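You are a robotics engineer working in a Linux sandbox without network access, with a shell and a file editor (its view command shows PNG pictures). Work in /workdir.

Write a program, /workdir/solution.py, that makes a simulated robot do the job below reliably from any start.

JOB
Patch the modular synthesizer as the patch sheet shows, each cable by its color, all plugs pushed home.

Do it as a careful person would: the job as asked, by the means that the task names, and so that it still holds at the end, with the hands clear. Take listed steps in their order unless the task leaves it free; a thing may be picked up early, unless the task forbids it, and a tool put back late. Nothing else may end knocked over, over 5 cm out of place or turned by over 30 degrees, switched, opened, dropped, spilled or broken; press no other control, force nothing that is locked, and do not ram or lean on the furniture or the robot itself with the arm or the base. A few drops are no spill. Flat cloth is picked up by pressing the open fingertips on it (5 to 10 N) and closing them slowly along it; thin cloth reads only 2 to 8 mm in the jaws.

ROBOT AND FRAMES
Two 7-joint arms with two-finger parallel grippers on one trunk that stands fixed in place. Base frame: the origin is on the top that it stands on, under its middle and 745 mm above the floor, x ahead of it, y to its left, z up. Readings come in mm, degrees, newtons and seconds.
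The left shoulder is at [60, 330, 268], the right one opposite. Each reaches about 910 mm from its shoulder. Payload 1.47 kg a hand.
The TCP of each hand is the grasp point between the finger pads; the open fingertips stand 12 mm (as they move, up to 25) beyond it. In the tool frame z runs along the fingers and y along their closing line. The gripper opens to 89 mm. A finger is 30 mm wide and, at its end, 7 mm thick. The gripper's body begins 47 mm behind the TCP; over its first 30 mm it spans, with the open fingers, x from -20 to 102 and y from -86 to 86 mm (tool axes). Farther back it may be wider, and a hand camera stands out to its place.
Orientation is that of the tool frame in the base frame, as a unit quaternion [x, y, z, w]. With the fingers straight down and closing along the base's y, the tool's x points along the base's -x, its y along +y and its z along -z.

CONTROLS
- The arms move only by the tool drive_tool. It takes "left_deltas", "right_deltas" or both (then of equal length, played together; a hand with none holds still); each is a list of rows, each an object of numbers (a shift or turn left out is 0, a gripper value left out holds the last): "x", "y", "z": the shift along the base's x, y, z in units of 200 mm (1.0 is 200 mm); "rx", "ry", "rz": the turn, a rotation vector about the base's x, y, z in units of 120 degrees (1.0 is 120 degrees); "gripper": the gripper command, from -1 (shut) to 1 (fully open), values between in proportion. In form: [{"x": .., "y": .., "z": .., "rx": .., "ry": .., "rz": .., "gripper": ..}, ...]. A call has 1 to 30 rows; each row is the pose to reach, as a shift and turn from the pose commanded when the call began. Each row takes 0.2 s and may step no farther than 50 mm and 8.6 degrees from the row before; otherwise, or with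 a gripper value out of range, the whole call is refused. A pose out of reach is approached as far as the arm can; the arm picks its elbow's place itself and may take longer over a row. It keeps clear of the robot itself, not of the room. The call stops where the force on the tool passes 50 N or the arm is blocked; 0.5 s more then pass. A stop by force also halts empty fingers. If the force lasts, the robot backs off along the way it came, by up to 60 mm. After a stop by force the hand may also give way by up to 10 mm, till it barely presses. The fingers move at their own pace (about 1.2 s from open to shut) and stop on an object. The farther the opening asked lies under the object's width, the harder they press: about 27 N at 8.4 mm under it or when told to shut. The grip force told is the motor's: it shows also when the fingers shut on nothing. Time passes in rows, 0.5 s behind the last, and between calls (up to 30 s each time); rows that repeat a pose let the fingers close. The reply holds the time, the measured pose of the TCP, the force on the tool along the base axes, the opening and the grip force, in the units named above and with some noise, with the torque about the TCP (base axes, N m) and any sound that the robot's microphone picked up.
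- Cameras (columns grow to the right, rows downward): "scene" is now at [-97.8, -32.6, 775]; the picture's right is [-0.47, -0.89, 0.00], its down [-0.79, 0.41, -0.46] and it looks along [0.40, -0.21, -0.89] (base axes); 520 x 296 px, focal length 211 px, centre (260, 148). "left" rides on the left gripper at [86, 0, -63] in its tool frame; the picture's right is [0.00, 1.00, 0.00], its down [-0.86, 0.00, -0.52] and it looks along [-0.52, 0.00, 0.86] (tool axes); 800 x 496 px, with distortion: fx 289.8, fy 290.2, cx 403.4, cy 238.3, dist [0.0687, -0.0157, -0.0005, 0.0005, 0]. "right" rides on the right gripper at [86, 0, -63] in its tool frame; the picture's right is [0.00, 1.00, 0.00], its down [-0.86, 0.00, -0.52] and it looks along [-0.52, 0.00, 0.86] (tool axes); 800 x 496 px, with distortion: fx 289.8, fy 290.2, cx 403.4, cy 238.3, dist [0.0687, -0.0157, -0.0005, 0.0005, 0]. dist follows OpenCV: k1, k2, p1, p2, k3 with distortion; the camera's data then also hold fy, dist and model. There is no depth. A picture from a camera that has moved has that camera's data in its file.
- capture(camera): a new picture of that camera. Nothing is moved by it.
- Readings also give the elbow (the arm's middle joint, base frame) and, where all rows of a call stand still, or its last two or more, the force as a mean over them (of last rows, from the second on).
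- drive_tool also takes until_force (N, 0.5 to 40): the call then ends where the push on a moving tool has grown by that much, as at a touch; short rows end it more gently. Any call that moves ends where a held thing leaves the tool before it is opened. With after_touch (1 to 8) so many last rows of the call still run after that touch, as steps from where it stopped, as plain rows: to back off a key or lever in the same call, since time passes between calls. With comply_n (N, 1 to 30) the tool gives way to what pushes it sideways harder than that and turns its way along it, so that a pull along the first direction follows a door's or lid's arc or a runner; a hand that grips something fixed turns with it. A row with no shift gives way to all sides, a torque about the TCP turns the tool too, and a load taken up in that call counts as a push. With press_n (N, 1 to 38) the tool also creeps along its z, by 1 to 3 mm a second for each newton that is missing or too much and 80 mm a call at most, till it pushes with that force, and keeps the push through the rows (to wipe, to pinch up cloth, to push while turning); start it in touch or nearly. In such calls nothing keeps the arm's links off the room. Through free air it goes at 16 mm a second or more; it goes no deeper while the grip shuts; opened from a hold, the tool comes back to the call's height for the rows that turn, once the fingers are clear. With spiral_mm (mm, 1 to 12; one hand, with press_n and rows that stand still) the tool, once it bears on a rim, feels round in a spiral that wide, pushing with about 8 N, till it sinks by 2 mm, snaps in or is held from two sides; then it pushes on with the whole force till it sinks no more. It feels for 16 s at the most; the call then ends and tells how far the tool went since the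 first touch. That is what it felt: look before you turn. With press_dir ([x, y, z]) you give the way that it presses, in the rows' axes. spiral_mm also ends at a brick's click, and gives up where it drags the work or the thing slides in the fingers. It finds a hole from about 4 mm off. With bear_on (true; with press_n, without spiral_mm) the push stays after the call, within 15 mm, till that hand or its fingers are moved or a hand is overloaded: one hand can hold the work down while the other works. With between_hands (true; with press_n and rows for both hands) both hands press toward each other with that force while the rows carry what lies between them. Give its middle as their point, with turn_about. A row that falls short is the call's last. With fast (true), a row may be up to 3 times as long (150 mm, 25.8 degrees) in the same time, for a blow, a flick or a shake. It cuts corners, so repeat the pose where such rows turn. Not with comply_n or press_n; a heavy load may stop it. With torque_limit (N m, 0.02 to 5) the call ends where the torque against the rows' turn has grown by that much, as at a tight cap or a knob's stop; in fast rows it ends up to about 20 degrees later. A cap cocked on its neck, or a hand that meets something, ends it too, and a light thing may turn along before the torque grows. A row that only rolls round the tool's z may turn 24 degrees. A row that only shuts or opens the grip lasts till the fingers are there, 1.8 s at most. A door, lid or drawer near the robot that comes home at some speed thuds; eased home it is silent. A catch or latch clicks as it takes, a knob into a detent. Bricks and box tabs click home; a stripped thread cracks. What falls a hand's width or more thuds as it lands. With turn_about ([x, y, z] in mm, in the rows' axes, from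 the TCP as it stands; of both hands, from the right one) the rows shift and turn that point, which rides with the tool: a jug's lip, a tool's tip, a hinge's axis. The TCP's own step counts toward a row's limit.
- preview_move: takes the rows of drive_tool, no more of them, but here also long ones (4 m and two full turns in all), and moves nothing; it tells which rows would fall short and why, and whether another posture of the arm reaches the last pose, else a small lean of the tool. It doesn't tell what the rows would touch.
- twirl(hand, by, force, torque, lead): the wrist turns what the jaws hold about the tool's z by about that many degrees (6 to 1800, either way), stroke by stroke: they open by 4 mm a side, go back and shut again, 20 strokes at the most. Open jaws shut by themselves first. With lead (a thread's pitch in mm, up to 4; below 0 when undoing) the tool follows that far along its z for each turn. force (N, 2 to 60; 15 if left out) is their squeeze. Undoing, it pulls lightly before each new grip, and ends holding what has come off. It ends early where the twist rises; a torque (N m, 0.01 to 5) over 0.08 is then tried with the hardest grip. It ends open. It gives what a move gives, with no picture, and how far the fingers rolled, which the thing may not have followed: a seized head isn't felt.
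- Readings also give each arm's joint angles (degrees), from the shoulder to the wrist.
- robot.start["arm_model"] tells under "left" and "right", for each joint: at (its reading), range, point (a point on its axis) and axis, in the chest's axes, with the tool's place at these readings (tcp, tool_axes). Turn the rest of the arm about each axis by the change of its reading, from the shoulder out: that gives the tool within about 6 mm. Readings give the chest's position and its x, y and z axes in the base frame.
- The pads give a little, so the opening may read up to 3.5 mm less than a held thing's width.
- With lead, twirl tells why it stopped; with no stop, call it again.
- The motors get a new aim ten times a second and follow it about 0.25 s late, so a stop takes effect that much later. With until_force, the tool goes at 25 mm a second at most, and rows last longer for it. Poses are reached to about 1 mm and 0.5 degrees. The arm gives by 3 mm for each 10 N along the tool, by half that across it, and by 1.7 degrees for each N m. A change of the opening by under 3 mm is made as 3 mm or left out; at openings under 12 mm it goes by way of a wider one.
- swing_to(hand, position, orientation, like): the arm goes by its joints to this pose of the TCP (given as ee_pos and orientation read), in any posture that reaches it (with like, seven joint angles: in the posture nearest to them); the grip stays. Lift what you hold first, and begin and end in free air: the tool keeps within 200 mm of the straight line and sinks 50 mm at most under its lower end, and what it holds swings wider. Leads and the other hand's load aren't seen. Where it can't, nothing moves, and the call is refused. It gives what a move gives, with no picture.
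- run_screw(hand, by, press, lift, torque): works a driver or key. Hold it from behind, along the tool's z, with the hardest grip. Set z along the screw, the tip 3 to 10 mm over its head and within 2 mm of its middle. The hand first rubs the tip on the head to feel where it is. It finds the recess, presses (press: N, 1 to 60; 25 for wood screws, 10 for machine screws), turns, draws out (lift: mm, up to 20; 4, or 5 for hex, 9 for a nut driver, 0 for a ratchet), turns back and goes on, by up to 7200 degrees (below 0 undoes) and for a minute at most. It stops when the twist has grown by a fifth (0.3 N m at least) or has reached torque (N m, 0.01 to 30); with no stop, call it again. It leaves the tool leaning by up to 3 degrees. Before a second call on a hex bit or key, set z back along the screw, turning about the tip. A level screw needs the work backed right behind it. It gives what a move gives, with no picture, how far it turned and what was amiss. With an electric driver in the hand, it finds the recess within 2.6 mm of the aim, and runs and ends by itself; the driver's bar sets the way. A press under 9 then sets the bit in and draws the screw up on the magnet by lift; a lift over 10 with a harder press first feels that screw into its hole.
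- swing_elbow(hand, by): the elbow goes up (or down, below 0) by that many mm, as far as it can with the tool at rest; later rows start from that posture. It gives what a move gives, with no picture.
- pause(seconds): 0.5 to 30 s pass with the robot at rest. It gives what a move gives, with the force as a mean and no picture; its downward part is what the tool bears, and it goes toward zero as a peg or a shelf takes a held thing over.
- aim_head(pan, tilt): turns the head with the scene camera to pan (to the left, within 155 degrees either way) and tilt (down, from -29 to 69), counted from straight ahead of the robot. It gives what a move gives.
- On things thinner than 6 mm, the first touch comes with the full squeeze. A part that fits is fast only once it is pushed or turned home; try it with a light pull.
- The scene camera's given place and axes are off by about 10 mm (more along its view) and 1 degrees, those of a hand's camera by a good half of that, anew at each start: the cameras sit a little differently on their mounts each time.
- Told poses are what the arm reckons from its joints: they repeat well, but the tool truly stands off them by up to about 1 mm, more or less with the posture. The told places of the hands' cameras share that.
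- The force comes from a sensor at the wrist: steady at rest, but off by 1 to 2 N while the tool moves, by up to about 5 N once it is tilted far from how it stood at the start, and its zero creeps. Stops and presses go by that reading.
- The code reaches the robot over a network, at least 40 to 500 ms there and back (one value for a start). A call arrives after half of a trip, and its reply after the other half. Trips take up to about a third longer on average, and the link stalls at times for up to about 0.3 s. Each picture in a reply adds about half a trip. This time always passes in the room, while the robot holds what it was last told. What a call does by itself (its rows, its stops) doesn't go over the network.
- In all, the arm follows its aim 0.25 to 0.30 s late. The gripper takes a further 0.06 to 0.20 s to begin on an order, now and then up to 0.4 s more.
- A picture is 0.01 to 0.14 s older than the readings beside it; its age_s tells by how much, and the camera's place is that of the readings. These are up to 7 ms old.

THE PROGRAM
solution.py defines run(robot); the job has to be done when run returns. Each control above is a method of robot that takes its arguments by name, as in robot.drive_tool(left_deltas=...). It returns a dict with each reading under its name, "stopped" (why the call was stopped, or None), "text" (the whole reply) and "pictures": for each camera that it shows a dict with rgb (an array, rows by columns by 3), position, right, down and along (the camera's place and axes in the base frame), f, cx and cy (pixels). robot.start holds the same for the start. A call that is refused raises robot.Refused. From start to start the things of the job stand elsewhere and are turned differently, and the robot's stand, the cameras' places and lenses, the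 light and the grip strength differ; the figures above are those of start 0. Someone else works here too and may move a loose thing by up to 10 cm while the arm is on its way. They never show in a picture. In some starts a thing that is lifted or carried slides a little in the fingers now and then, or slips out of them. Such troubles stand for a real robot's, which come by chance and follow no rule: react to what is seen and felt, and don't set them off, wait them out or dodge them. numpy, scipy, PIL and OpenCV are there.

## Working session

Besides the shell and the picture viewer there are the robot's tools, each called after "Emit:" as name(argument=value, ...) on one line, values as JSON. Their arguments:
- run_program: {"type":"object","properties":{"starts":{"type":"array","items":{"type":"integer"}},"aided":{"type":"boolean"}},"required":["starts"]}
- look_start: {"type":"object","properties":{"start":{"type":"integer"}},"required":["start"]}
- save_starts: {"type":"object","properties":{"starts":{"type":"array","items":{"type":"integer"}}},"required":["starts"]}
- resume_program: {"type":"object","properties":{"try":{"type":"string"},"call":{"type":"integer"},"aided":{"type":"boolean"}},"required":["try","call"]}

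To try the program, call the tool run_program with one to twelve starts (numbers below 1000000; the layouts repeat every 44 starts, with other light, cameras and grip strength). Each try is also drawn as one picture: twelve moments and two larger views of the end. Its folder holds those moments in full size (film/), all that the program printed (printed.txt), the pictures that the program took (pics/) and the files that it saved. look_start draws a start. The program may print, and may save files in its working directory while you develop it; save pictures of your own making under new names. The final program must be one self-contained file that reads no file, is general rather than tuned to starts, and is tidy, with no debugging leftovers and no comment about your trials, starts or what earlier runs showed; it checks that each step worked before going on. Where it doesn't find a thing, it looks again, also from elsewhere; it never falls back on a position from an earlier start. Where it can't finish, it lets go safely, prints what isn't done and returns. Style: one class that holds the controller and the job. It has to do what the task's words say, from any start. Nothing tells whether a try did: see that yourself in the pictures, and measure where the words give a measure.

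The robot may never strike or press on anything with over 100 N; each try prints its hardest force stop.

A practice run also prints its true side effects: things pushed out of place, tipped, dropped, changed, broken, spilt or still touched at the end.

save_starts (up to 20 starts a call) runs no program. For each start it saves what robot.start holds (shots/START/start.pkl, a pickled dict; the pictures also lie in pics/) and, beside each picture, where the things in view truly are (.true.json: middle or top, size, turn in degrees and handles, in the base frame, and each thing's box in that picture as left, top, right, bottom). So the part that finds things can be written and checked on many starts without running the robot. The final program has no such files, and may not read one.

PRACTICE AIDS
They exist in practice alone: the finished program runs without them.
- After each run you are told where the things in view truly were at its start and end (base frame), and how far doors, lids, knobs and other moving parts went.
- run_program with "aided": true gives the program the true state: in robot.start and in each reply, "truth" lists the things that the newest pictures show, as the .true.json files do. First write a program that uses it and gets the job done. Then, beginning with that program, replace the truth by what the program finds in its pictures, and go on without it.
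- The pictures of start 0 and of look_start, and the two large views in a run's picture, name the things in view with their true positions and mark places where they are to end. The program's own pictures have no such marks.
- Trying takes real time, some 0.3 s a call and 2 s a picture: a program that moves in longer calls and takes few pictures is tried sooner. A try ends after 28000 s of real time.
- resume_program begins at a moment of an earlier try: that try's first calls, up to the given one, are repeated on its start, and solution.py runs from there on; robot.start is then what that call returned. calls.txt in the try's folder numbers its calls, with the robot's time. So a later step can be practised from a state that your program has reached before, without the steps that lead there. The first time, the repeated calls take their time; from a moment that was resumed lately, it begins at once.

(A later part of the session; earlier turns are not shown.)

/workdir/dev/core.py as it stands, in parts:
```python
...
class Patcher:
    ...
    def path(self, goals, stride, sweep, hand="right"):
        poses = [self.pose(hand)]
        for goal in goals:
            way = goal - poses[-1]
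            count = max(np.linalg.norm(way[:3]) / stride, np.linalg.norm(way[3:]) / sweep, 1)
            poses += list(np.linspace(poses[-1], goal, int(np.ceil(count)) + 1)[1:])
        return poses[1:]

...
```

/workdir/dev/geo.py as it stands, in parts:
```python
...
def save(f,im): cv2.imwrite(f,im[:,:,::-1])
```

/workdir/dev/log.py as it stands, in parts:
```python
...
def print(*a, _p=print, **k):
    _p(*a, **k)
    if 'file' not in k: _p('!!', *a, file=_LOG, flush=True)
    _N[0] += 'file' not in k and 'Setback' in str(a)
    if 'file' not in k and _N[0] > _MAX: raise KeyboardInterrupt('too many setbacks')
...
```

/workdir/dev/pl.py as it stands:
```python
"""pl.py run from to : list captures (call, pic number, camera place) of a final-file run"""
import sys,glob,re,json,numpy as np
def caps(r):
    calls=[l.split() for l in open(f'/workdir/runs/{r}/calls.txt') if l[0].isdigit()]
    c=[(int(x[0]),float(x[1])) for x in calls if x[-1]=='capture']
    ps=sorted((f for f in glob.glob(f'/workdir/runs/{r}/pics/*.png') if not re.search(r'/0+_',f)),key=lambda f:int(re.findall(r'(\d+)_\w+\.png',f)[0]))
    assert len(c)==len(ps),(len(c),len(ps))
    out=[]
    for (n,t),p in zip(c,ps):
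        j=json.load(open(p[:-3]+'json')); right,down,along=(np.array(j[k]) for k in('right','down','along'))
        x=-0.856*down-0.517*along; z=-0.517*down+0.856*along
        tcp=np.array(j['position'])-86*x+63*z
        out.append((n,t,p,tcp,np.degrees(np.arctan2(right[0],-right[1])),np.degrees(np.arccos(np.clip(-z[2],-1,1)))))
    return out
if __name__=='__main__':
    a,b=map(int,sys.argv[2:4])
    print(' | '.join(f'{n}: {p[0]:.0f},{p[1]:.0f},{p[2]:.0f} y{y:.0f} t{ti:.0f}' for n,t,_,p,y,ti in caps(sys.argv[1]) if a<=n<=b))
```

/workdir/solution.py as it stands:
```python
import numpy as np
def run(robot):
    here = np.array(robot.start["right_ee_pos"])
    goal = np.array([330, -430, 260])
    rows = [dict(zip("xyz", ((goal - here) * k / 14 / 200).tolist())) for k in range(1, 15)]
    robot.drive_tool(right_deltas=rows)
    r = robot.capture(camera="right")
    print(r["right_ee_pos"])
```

Emit:
resume_program(try="046_start1111", call=716, aided=true)

```text
start 1111: the program crashed; ended at 1229 s after 2 calls; force stops 0; side effects: none; picture: runs/048_start1111/film.png
truly, at the start (base frame, mm): red synth cable middle [296.0, -10.0, 11.0]; yellow synth cable middle [322.0, -602.0, 11.0]; yellow synth plug middle [212.0, -589.0, 14.0], turned -87.0 degrees; yellow synth plug middle [213.0, -623.0, 14.0], turned -88.0 degrees; green synth cable middle [292.0, 58.0, 11.0]; blue synth cable middle [324.0, -669.0, 11.0]; blue synth plug middle [215.0, -657.0, 14.0], turned -87.0 degrees; blue synth plug middle [216.0, -691.0, 14.0], turned -88.0 degrees; pink synth cable middle [298.0, -78.0, 11.0]; patch sheet middle [584.0, -198.0, 133.0], turned -89.0 degrees; synth kit board middle [288.0, -308.0, 5.0], turned -87.0 degrees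; modular synthesizer middle [265.0, -342.0, 38.0], turned -87.0 degrees
truly, at the end (base frame, mm): red synth cable middle [227.0, -314.0, 97.0]; red synth plug middle [256.0, -326.0, 65.0], turned 89.0 degrees; red synth plug middle [258.0, -358.0, 65.0], turned 74.0 degrees; yellow synth cable middle [263.0, -435.0, 79.0]; yellow synth plug middle [259.0, -390.0, 65.0], turned -79.0 degrees; yellow synth plug middle [263.0, -486.0, 65.0], turned 88.0 degrees; green synth cable middle [260.0, -479.0, 74.0]; green synth plug middle [262.0, -454.0, 65.0], turned -78.0 degrees; green synth plug middle [220.0, -503.0, 65.0], turned 63.0 degrees; blue synth cable middle [190.0, -296.0, 70.0]; blue synth plug middle [252.0, -230.0, 65.0], turned -81.0 degrees; blue synth plug middle [214.0, -376.0, 65.0], turned 98.0 degrees; pink synth cable middle [242.0, -287.0, 102.0]; pink synth plug middle [249.0, -166.0, 65.0], turned 80.0 degrees; pink synth plug middle [260.0, -422.0, 65.0], turned -120.0 degrees; modular synthesizer middle [265.0, -342.0, 38.0], turned -87.0 degrees
truly, parts that move: piano seventh octave g key slides from 0 (shut) to 10 (open) mm: -0 at the start, -0 to -0 on the way, -0 at the end; piano seventh octave f key slides from 0 (shut) to 10 (open) mm: -0 at the start, -0 to -0 on the way, -0 at the end; piano seventh octave e key slides from 0 (shut) to 10 (open) mm: -0 at the start, -0 to -0 on the way, -0 at the end; piano seventh octave f sharp key slides from 0 (shut) to 10 (open) mm: -0 at the start, -0 to -0 on the way, -0 at the end; piano seventh octave d key slides from 0 (shut) to 10 (open) mm: -0 at the start, -0 to -0 on the way, -0 at the end; piano seventh octave d sharp key slides from 0 (shut) to 10 (open) mm: -0 at the start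, -0 to -0 on the way, -0 at the end; piano seventh octave c key slides from 0 (shut) to 10 (open) mm: -0 at the start, -0 to -0 on the way, -0 at the end
Traceback (most recent call last):
  File "solution.py", line 8, in run
    print(r["right_ee_pos"])
          ~^^^^^^^^^^^^^^^^
KeyError: 'right_ee_pos'
```

Emit:
resume_program(try="047_start987", call=906, aided=true)

```text
start 987: the program crashed; ended at 1648 s after 2 calls; force stops 0; side effects: none; picture: runs/049_start987/film.png
truly, at the start (base frame, mm): red synth cable middle [289.0, 7.0, 11.0]; yellow synth cable middle [313.0, -585.0, 11.0]; yellow synth plug middle [203.0, -572.0, 14.0], turned -88.0 degrees; yellow synth plug middle [204.0, -606.0, 14.0], turned -88.0 degrees; green synth cable middle [286.0, 75.0, 11.0]; blue synth cable middle [315.0, -653.0, 11.0]; blue synth plug middle [206.0, -640.0, 14.0], turned -88.0 degrees; blue synth plug middle [207.0, -674.0, 14.0], turned -88.0 degrees; pink synth cable middle [291.0, -61.0, 11.0]; patch sheet middle [580.0, -291.0, 133.0], turned -92.0 degrees; yellow band t-shirt middle [312.0, 258.0, 35.0], its own corners (two of the hem, then the upper outer ends) [[354.0, 284.0, 1.0], [314.0, 247.0, 1.0], [199.0, 285.0, 1.0], [282.0, 294.0, 1.0]], the middle of its top edge [280.0, 279.0, 59.0], 16% lying open; synth kit board middle [281.0, -291.0, 5.0], turned -88.0 degrees
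truly, at the end (base frame, mm): red synth cable middle [267.0, -305.0, 83.0]; red synth plug middle [250.0, -341.0, 65.0], turned -85.0 degrees; red synth plug middle [248.0, -309.0, 65.0], turned 84.0 degrees; yellow synth cable middle [257.0, -404.0, 77.0]; yellow synth plug middle [251.0, -373.0, 65.0], turned -60.0 degrees; yellow synth plug middle [255.0, -469.0, 65.0], turned 101.0 degrees; green synth cable middle [185.0, -455.0, 117.0]; green synth plug middle [212.0, -486.0, 65.0], turned 54.0 degrees; green synth plug middle [254.0, -437.0, 65.0], turned 134.0 degrees; blue synth cable middle [206.0, -289.0, 81.0]; blue synth plug middle [206.0, -359.0, 65.0], turned -74.0 degrees; blue synth plug middle [245.0, -213.0, 65.0], turned 104.0 degrees; pink synth cable middle [231.0, -273.0, 96.0]; pink synth plug middle [242.0, -149.0, 65.0], turned 103.0 degrees; pink synth plug middle [252.0, -405.0, 65.0], turned -117.0 degrees; modular synthesizer middle [257.0, -325.0, 38.0], turned -88.0 degrees
truly, parts that move: piano seventh octave g key slides from 0 (shut) to 10 (open) mm: -0 at the start, -0 to -0 on the way, -0 at the end; piano seventh octave f key slides from 0 (shut) to 10 (open) mm: -0 at the start, -0 to -0 on the way, -0 at the end; piano seventh octave g sharp key slides from 0 (shut) to 10 (open) mm: -0 at the start, -0 to -0 on the way, -0 at the end; piano seventh octave f sharp key slides from 0 (shut) to 10 (open) mm: -0 at the start, -0 to -0 on the way, -0 at the end; piano seventh octave e key slides from 0 (shut) to 10 (open) mm: -0 at the start, -0 to -0 on the way, -0 at the end; piano seventh octave d key slides from 0 (shut) to 10 (open) mm: -0 at the start, -0 to -0 on the way, -0 at the end; piano seventh octave d sharp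 key slides from 0 (shut) to 10 (open) mm: -0 at the start, -0 to -0 on the way, -0 at the end
Traceback (most recent call last):
  File "solution.py", line 8, in run
    print(r["right_ee_pos"])
          ~^^^^^^^^^^^^^^^^
KeyError: 'right_ee_pos'
```

```bash
cd /workdir; cp dev/core_v16.py solution.py; cmp solution.py dev/core.py && python3 -c "import solution; print('restored')"
python3 - <<'EOF'
import ast,re
src=open('/workdir/solution.py').read()
t=ast.parse(src)
names=[n.name for n in ast.walk(t) if isinstance(n,(ast.FunctionDef,ast.ClassDef))]
names+=[x.id for n in t.body if isinstance(n,ast.Assign) for tg in n.targets for x in ast.walk(tg) if isinstance(x,ast.Name)]
names+=[(a.asname or a.name) for n in t.body if isinstance(n,(ast.Import,ast.ImportFrom)) for a in n.names]
print('unused:',[n for n in names if len(re.findall(r'\b'+n+r'\b',src))<2])
print('suspicious:',re.findall(r'open\(|truth|pickle|imwrite|\.save|sleep|TODO|debug',src))
print('classes:',[n.name for n in t.body if isinstance(n,ast.ClassDef)])
EOF
for r in 046_start244 047_start405 047_start27182; do echo "== $r"; python3 dev/pl.py $r 0 900 | tr '|' '\n' | awk '{print}' | grep -E "t30" | tr '\n' '|' ; echo; done
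```

```text
restored
unused: ['__init__']
suspicious: []
classes: ['Patcher']
== 046_start244
 13: 287,-280,131 y0 t30 | 55: 287,-180,125 y-1 t30 | 94: 240,-323,125 y-1 t30 | 186: 276,-181,128 y-1 t30 | 265: 285,-275,125 y-1 t30 | 304: 283,-309,124 y-1 t30 | 384: 282,-437,123 y-1 t30 | 423: 284,-341,124 y-1 t30 | 439: 284,-341,126 y-1 t30 | 477: 284,-340,124 y-1 t30 | 568: 287,-116,124 y-1 t30 | 607: 283,-373,123 y-1 t30 | 691: 234,-463,124 y-31 t30 | 730: 284,-405,123 y-1 t30 |
== 047_start405
 13: 287,-318,131 y-0 t30 | 55: 275,-200,124 y-3 t30 | 71: 275,-199,126 y-3 t30 | 87: 276,-199,114 y-2 t30 | 102: 276,-199,115 y-3 t30 | 157: 224,-341,124 y-3 t30 | 195: 275,-193,124 y12 t30 | 281: 272,-295,124 y-3 t30 | 319: 268,-327,124 y-3 t30 | 400: 264,-455,124 y-3 t30 | 439: 268,-359,124 y-2 t30 | 453: 268,-358,122 y-2 t30 | 536: 278,-135,123 y-2 t30 | 574: 268,-391,122 y-3 t30 | 590: 269,-390,124 y-3 t30 | 679: 216,-480,124 y-33 t30 | 717: 267,-422,123 y-3 t30 |
== 047_start27182
 13: 285,-352,131 y-0 t30 | 55: 272,-238,123 y-1 t30 | 93: 227,-383,123 y-1 t30 | 176: 271,-335,123 y-1 t30 | 214: 270,-368,122 y-1 t30 | 229: 261,-366,140 y-1 t30 | 311: 270,-496,123 y-1 t30 | 354: 273,-399,121 y-0 t30 | 368: 272,-400,120 y-1 t30 | 449: 273,-175,123 y-1 t30 | 487: 272,-431,121 y-0 t30 | 571: 221,-521,123 y-31 t30 | 609: 270,-463,123 y-1 t30 | 625: 270,-463,120 y-1 t30 | 641: 265,-463,129 y-1 t30 | 681: 270,-463,123 y-1 t30 |
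```

```bash
cd /workdir; python3 - <<'EOF'
import sys; sys.path.insert(0,'dev')
from pl import caps
from PIL import Image, ImageDraw
sets=[('046_start244',[423,439],(440,476),477),('047_start405',[55,102],(103,156),195),('047_start27182',[609,641],(642,680),681)]
im=Image.new('RGB',(1600,310*3))
for i,(r,ns,(a,b),last) in enumerate(sets):
    c=caps(r); d={n:p for n,t,p,*_ in c}
    between=[(n,p,tcp) for n,t,p,tcp,*_ in c if a<=n<=b]
    print(r,[(n,tcp.round().tolist()) for n,p,tcp in between])
    low=min(between,key=lambda x:x[2][2])[0]
    for j,n in enumerate(ns+[low,last]):
        x=Image.open(d[n]).crop((240,130,560,378)).resize((400,310))
        ImageDraw.Draw(x).text((5,5),f'{r} {n}',fill=(255,255,0))
        im.paste(x,(400*j,310*i))
im.save('tmp/setbacks16.png')
EOF
```

```text
046_start244 [(451, [298.0, -532.0, 186.0]), (453, [262.0, -597.0, 201.0]), (455, [296.0, -662.0, 186.0]), (460, [253.0, -586.0, 71.0]), (471, [283.0, -361.0, 154.0]), (473, [284.0, -350.0, 145.0]), (475, [283.0, -332.0, 133.0])]
047_start405 [(121, [300.0, -43.0, 271.0]), (123, [288.0, -313.0, 272.0]), (125, [281.0, -564.0, 272.0]), (127, [281.0, -441.0, 185.0]), (129, [330.0, -377.0, 202.0]), (131, [288.0, -312.0, 186.0]), (136, [270.0, -378.0, 118.0]), (151, [225.0, -321.0, 156.0]), (153, [225.0, -331.0, 146.0]), (155, [225.0, -349.0, 135.0])]
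047_start27182 [(653, [286.0, -589.0, 185.0]), (655, [252.0, -655.0, 201.0]), (661, [285.0, -721.0, 185.0]), (665, [243.0, -632.0, 71.0]), (675, [270.0, -444.0, 153.0]), (677, [270.0, -453.0, 145.0]), (679, [270.0, -471.0, 133.0])]
```

View /workdir/tmp/setbacks16.png

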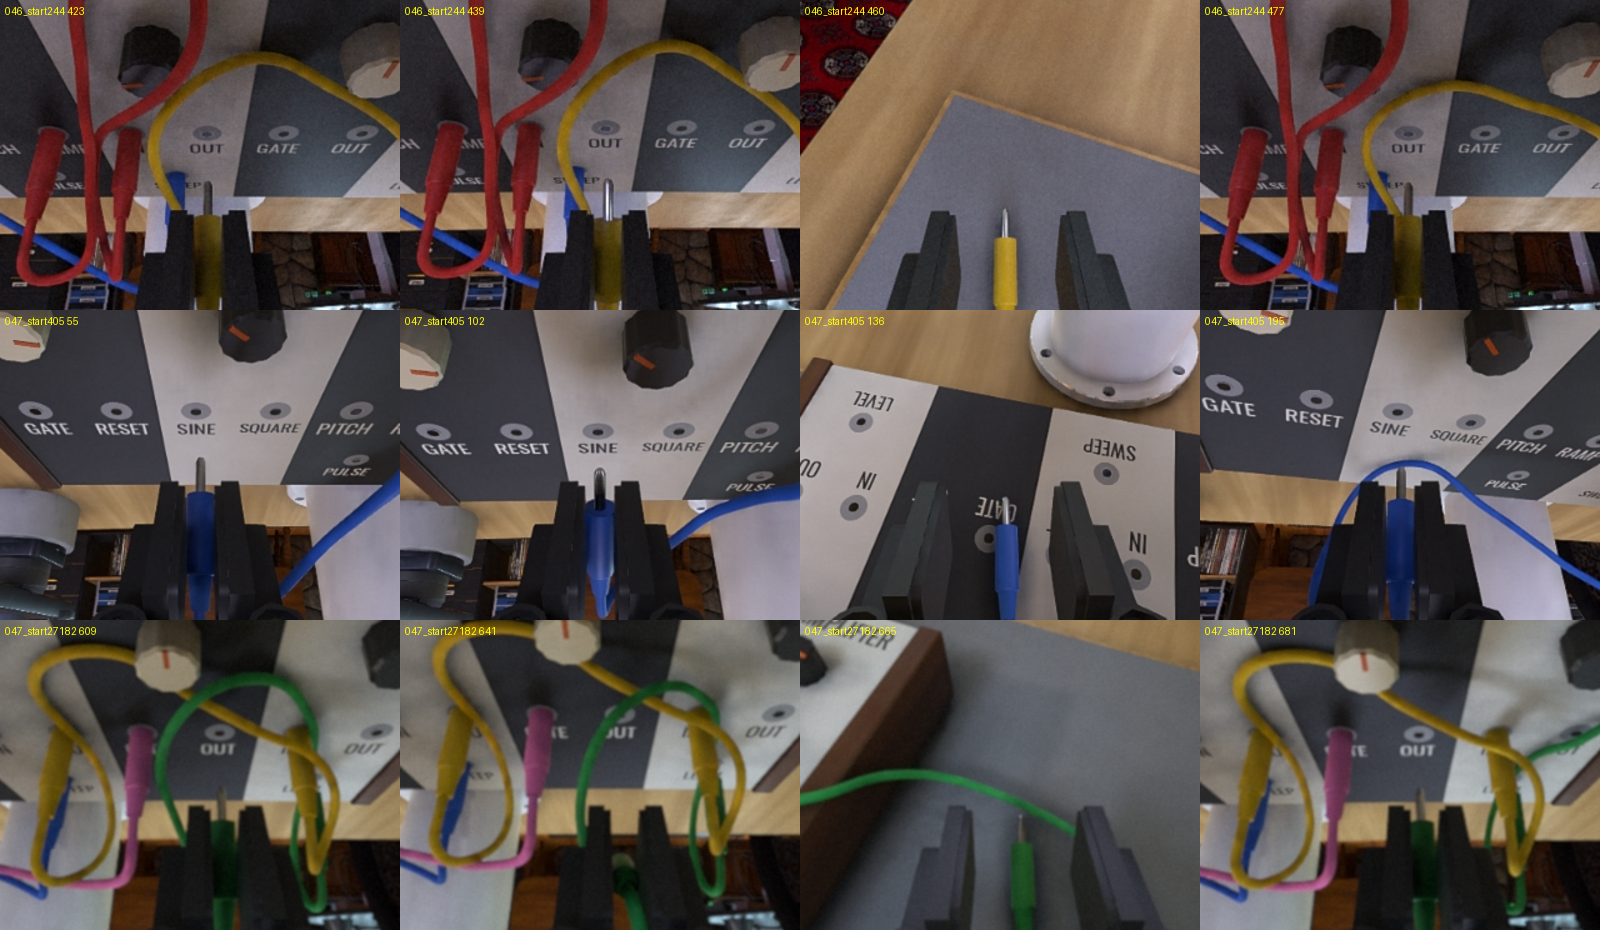

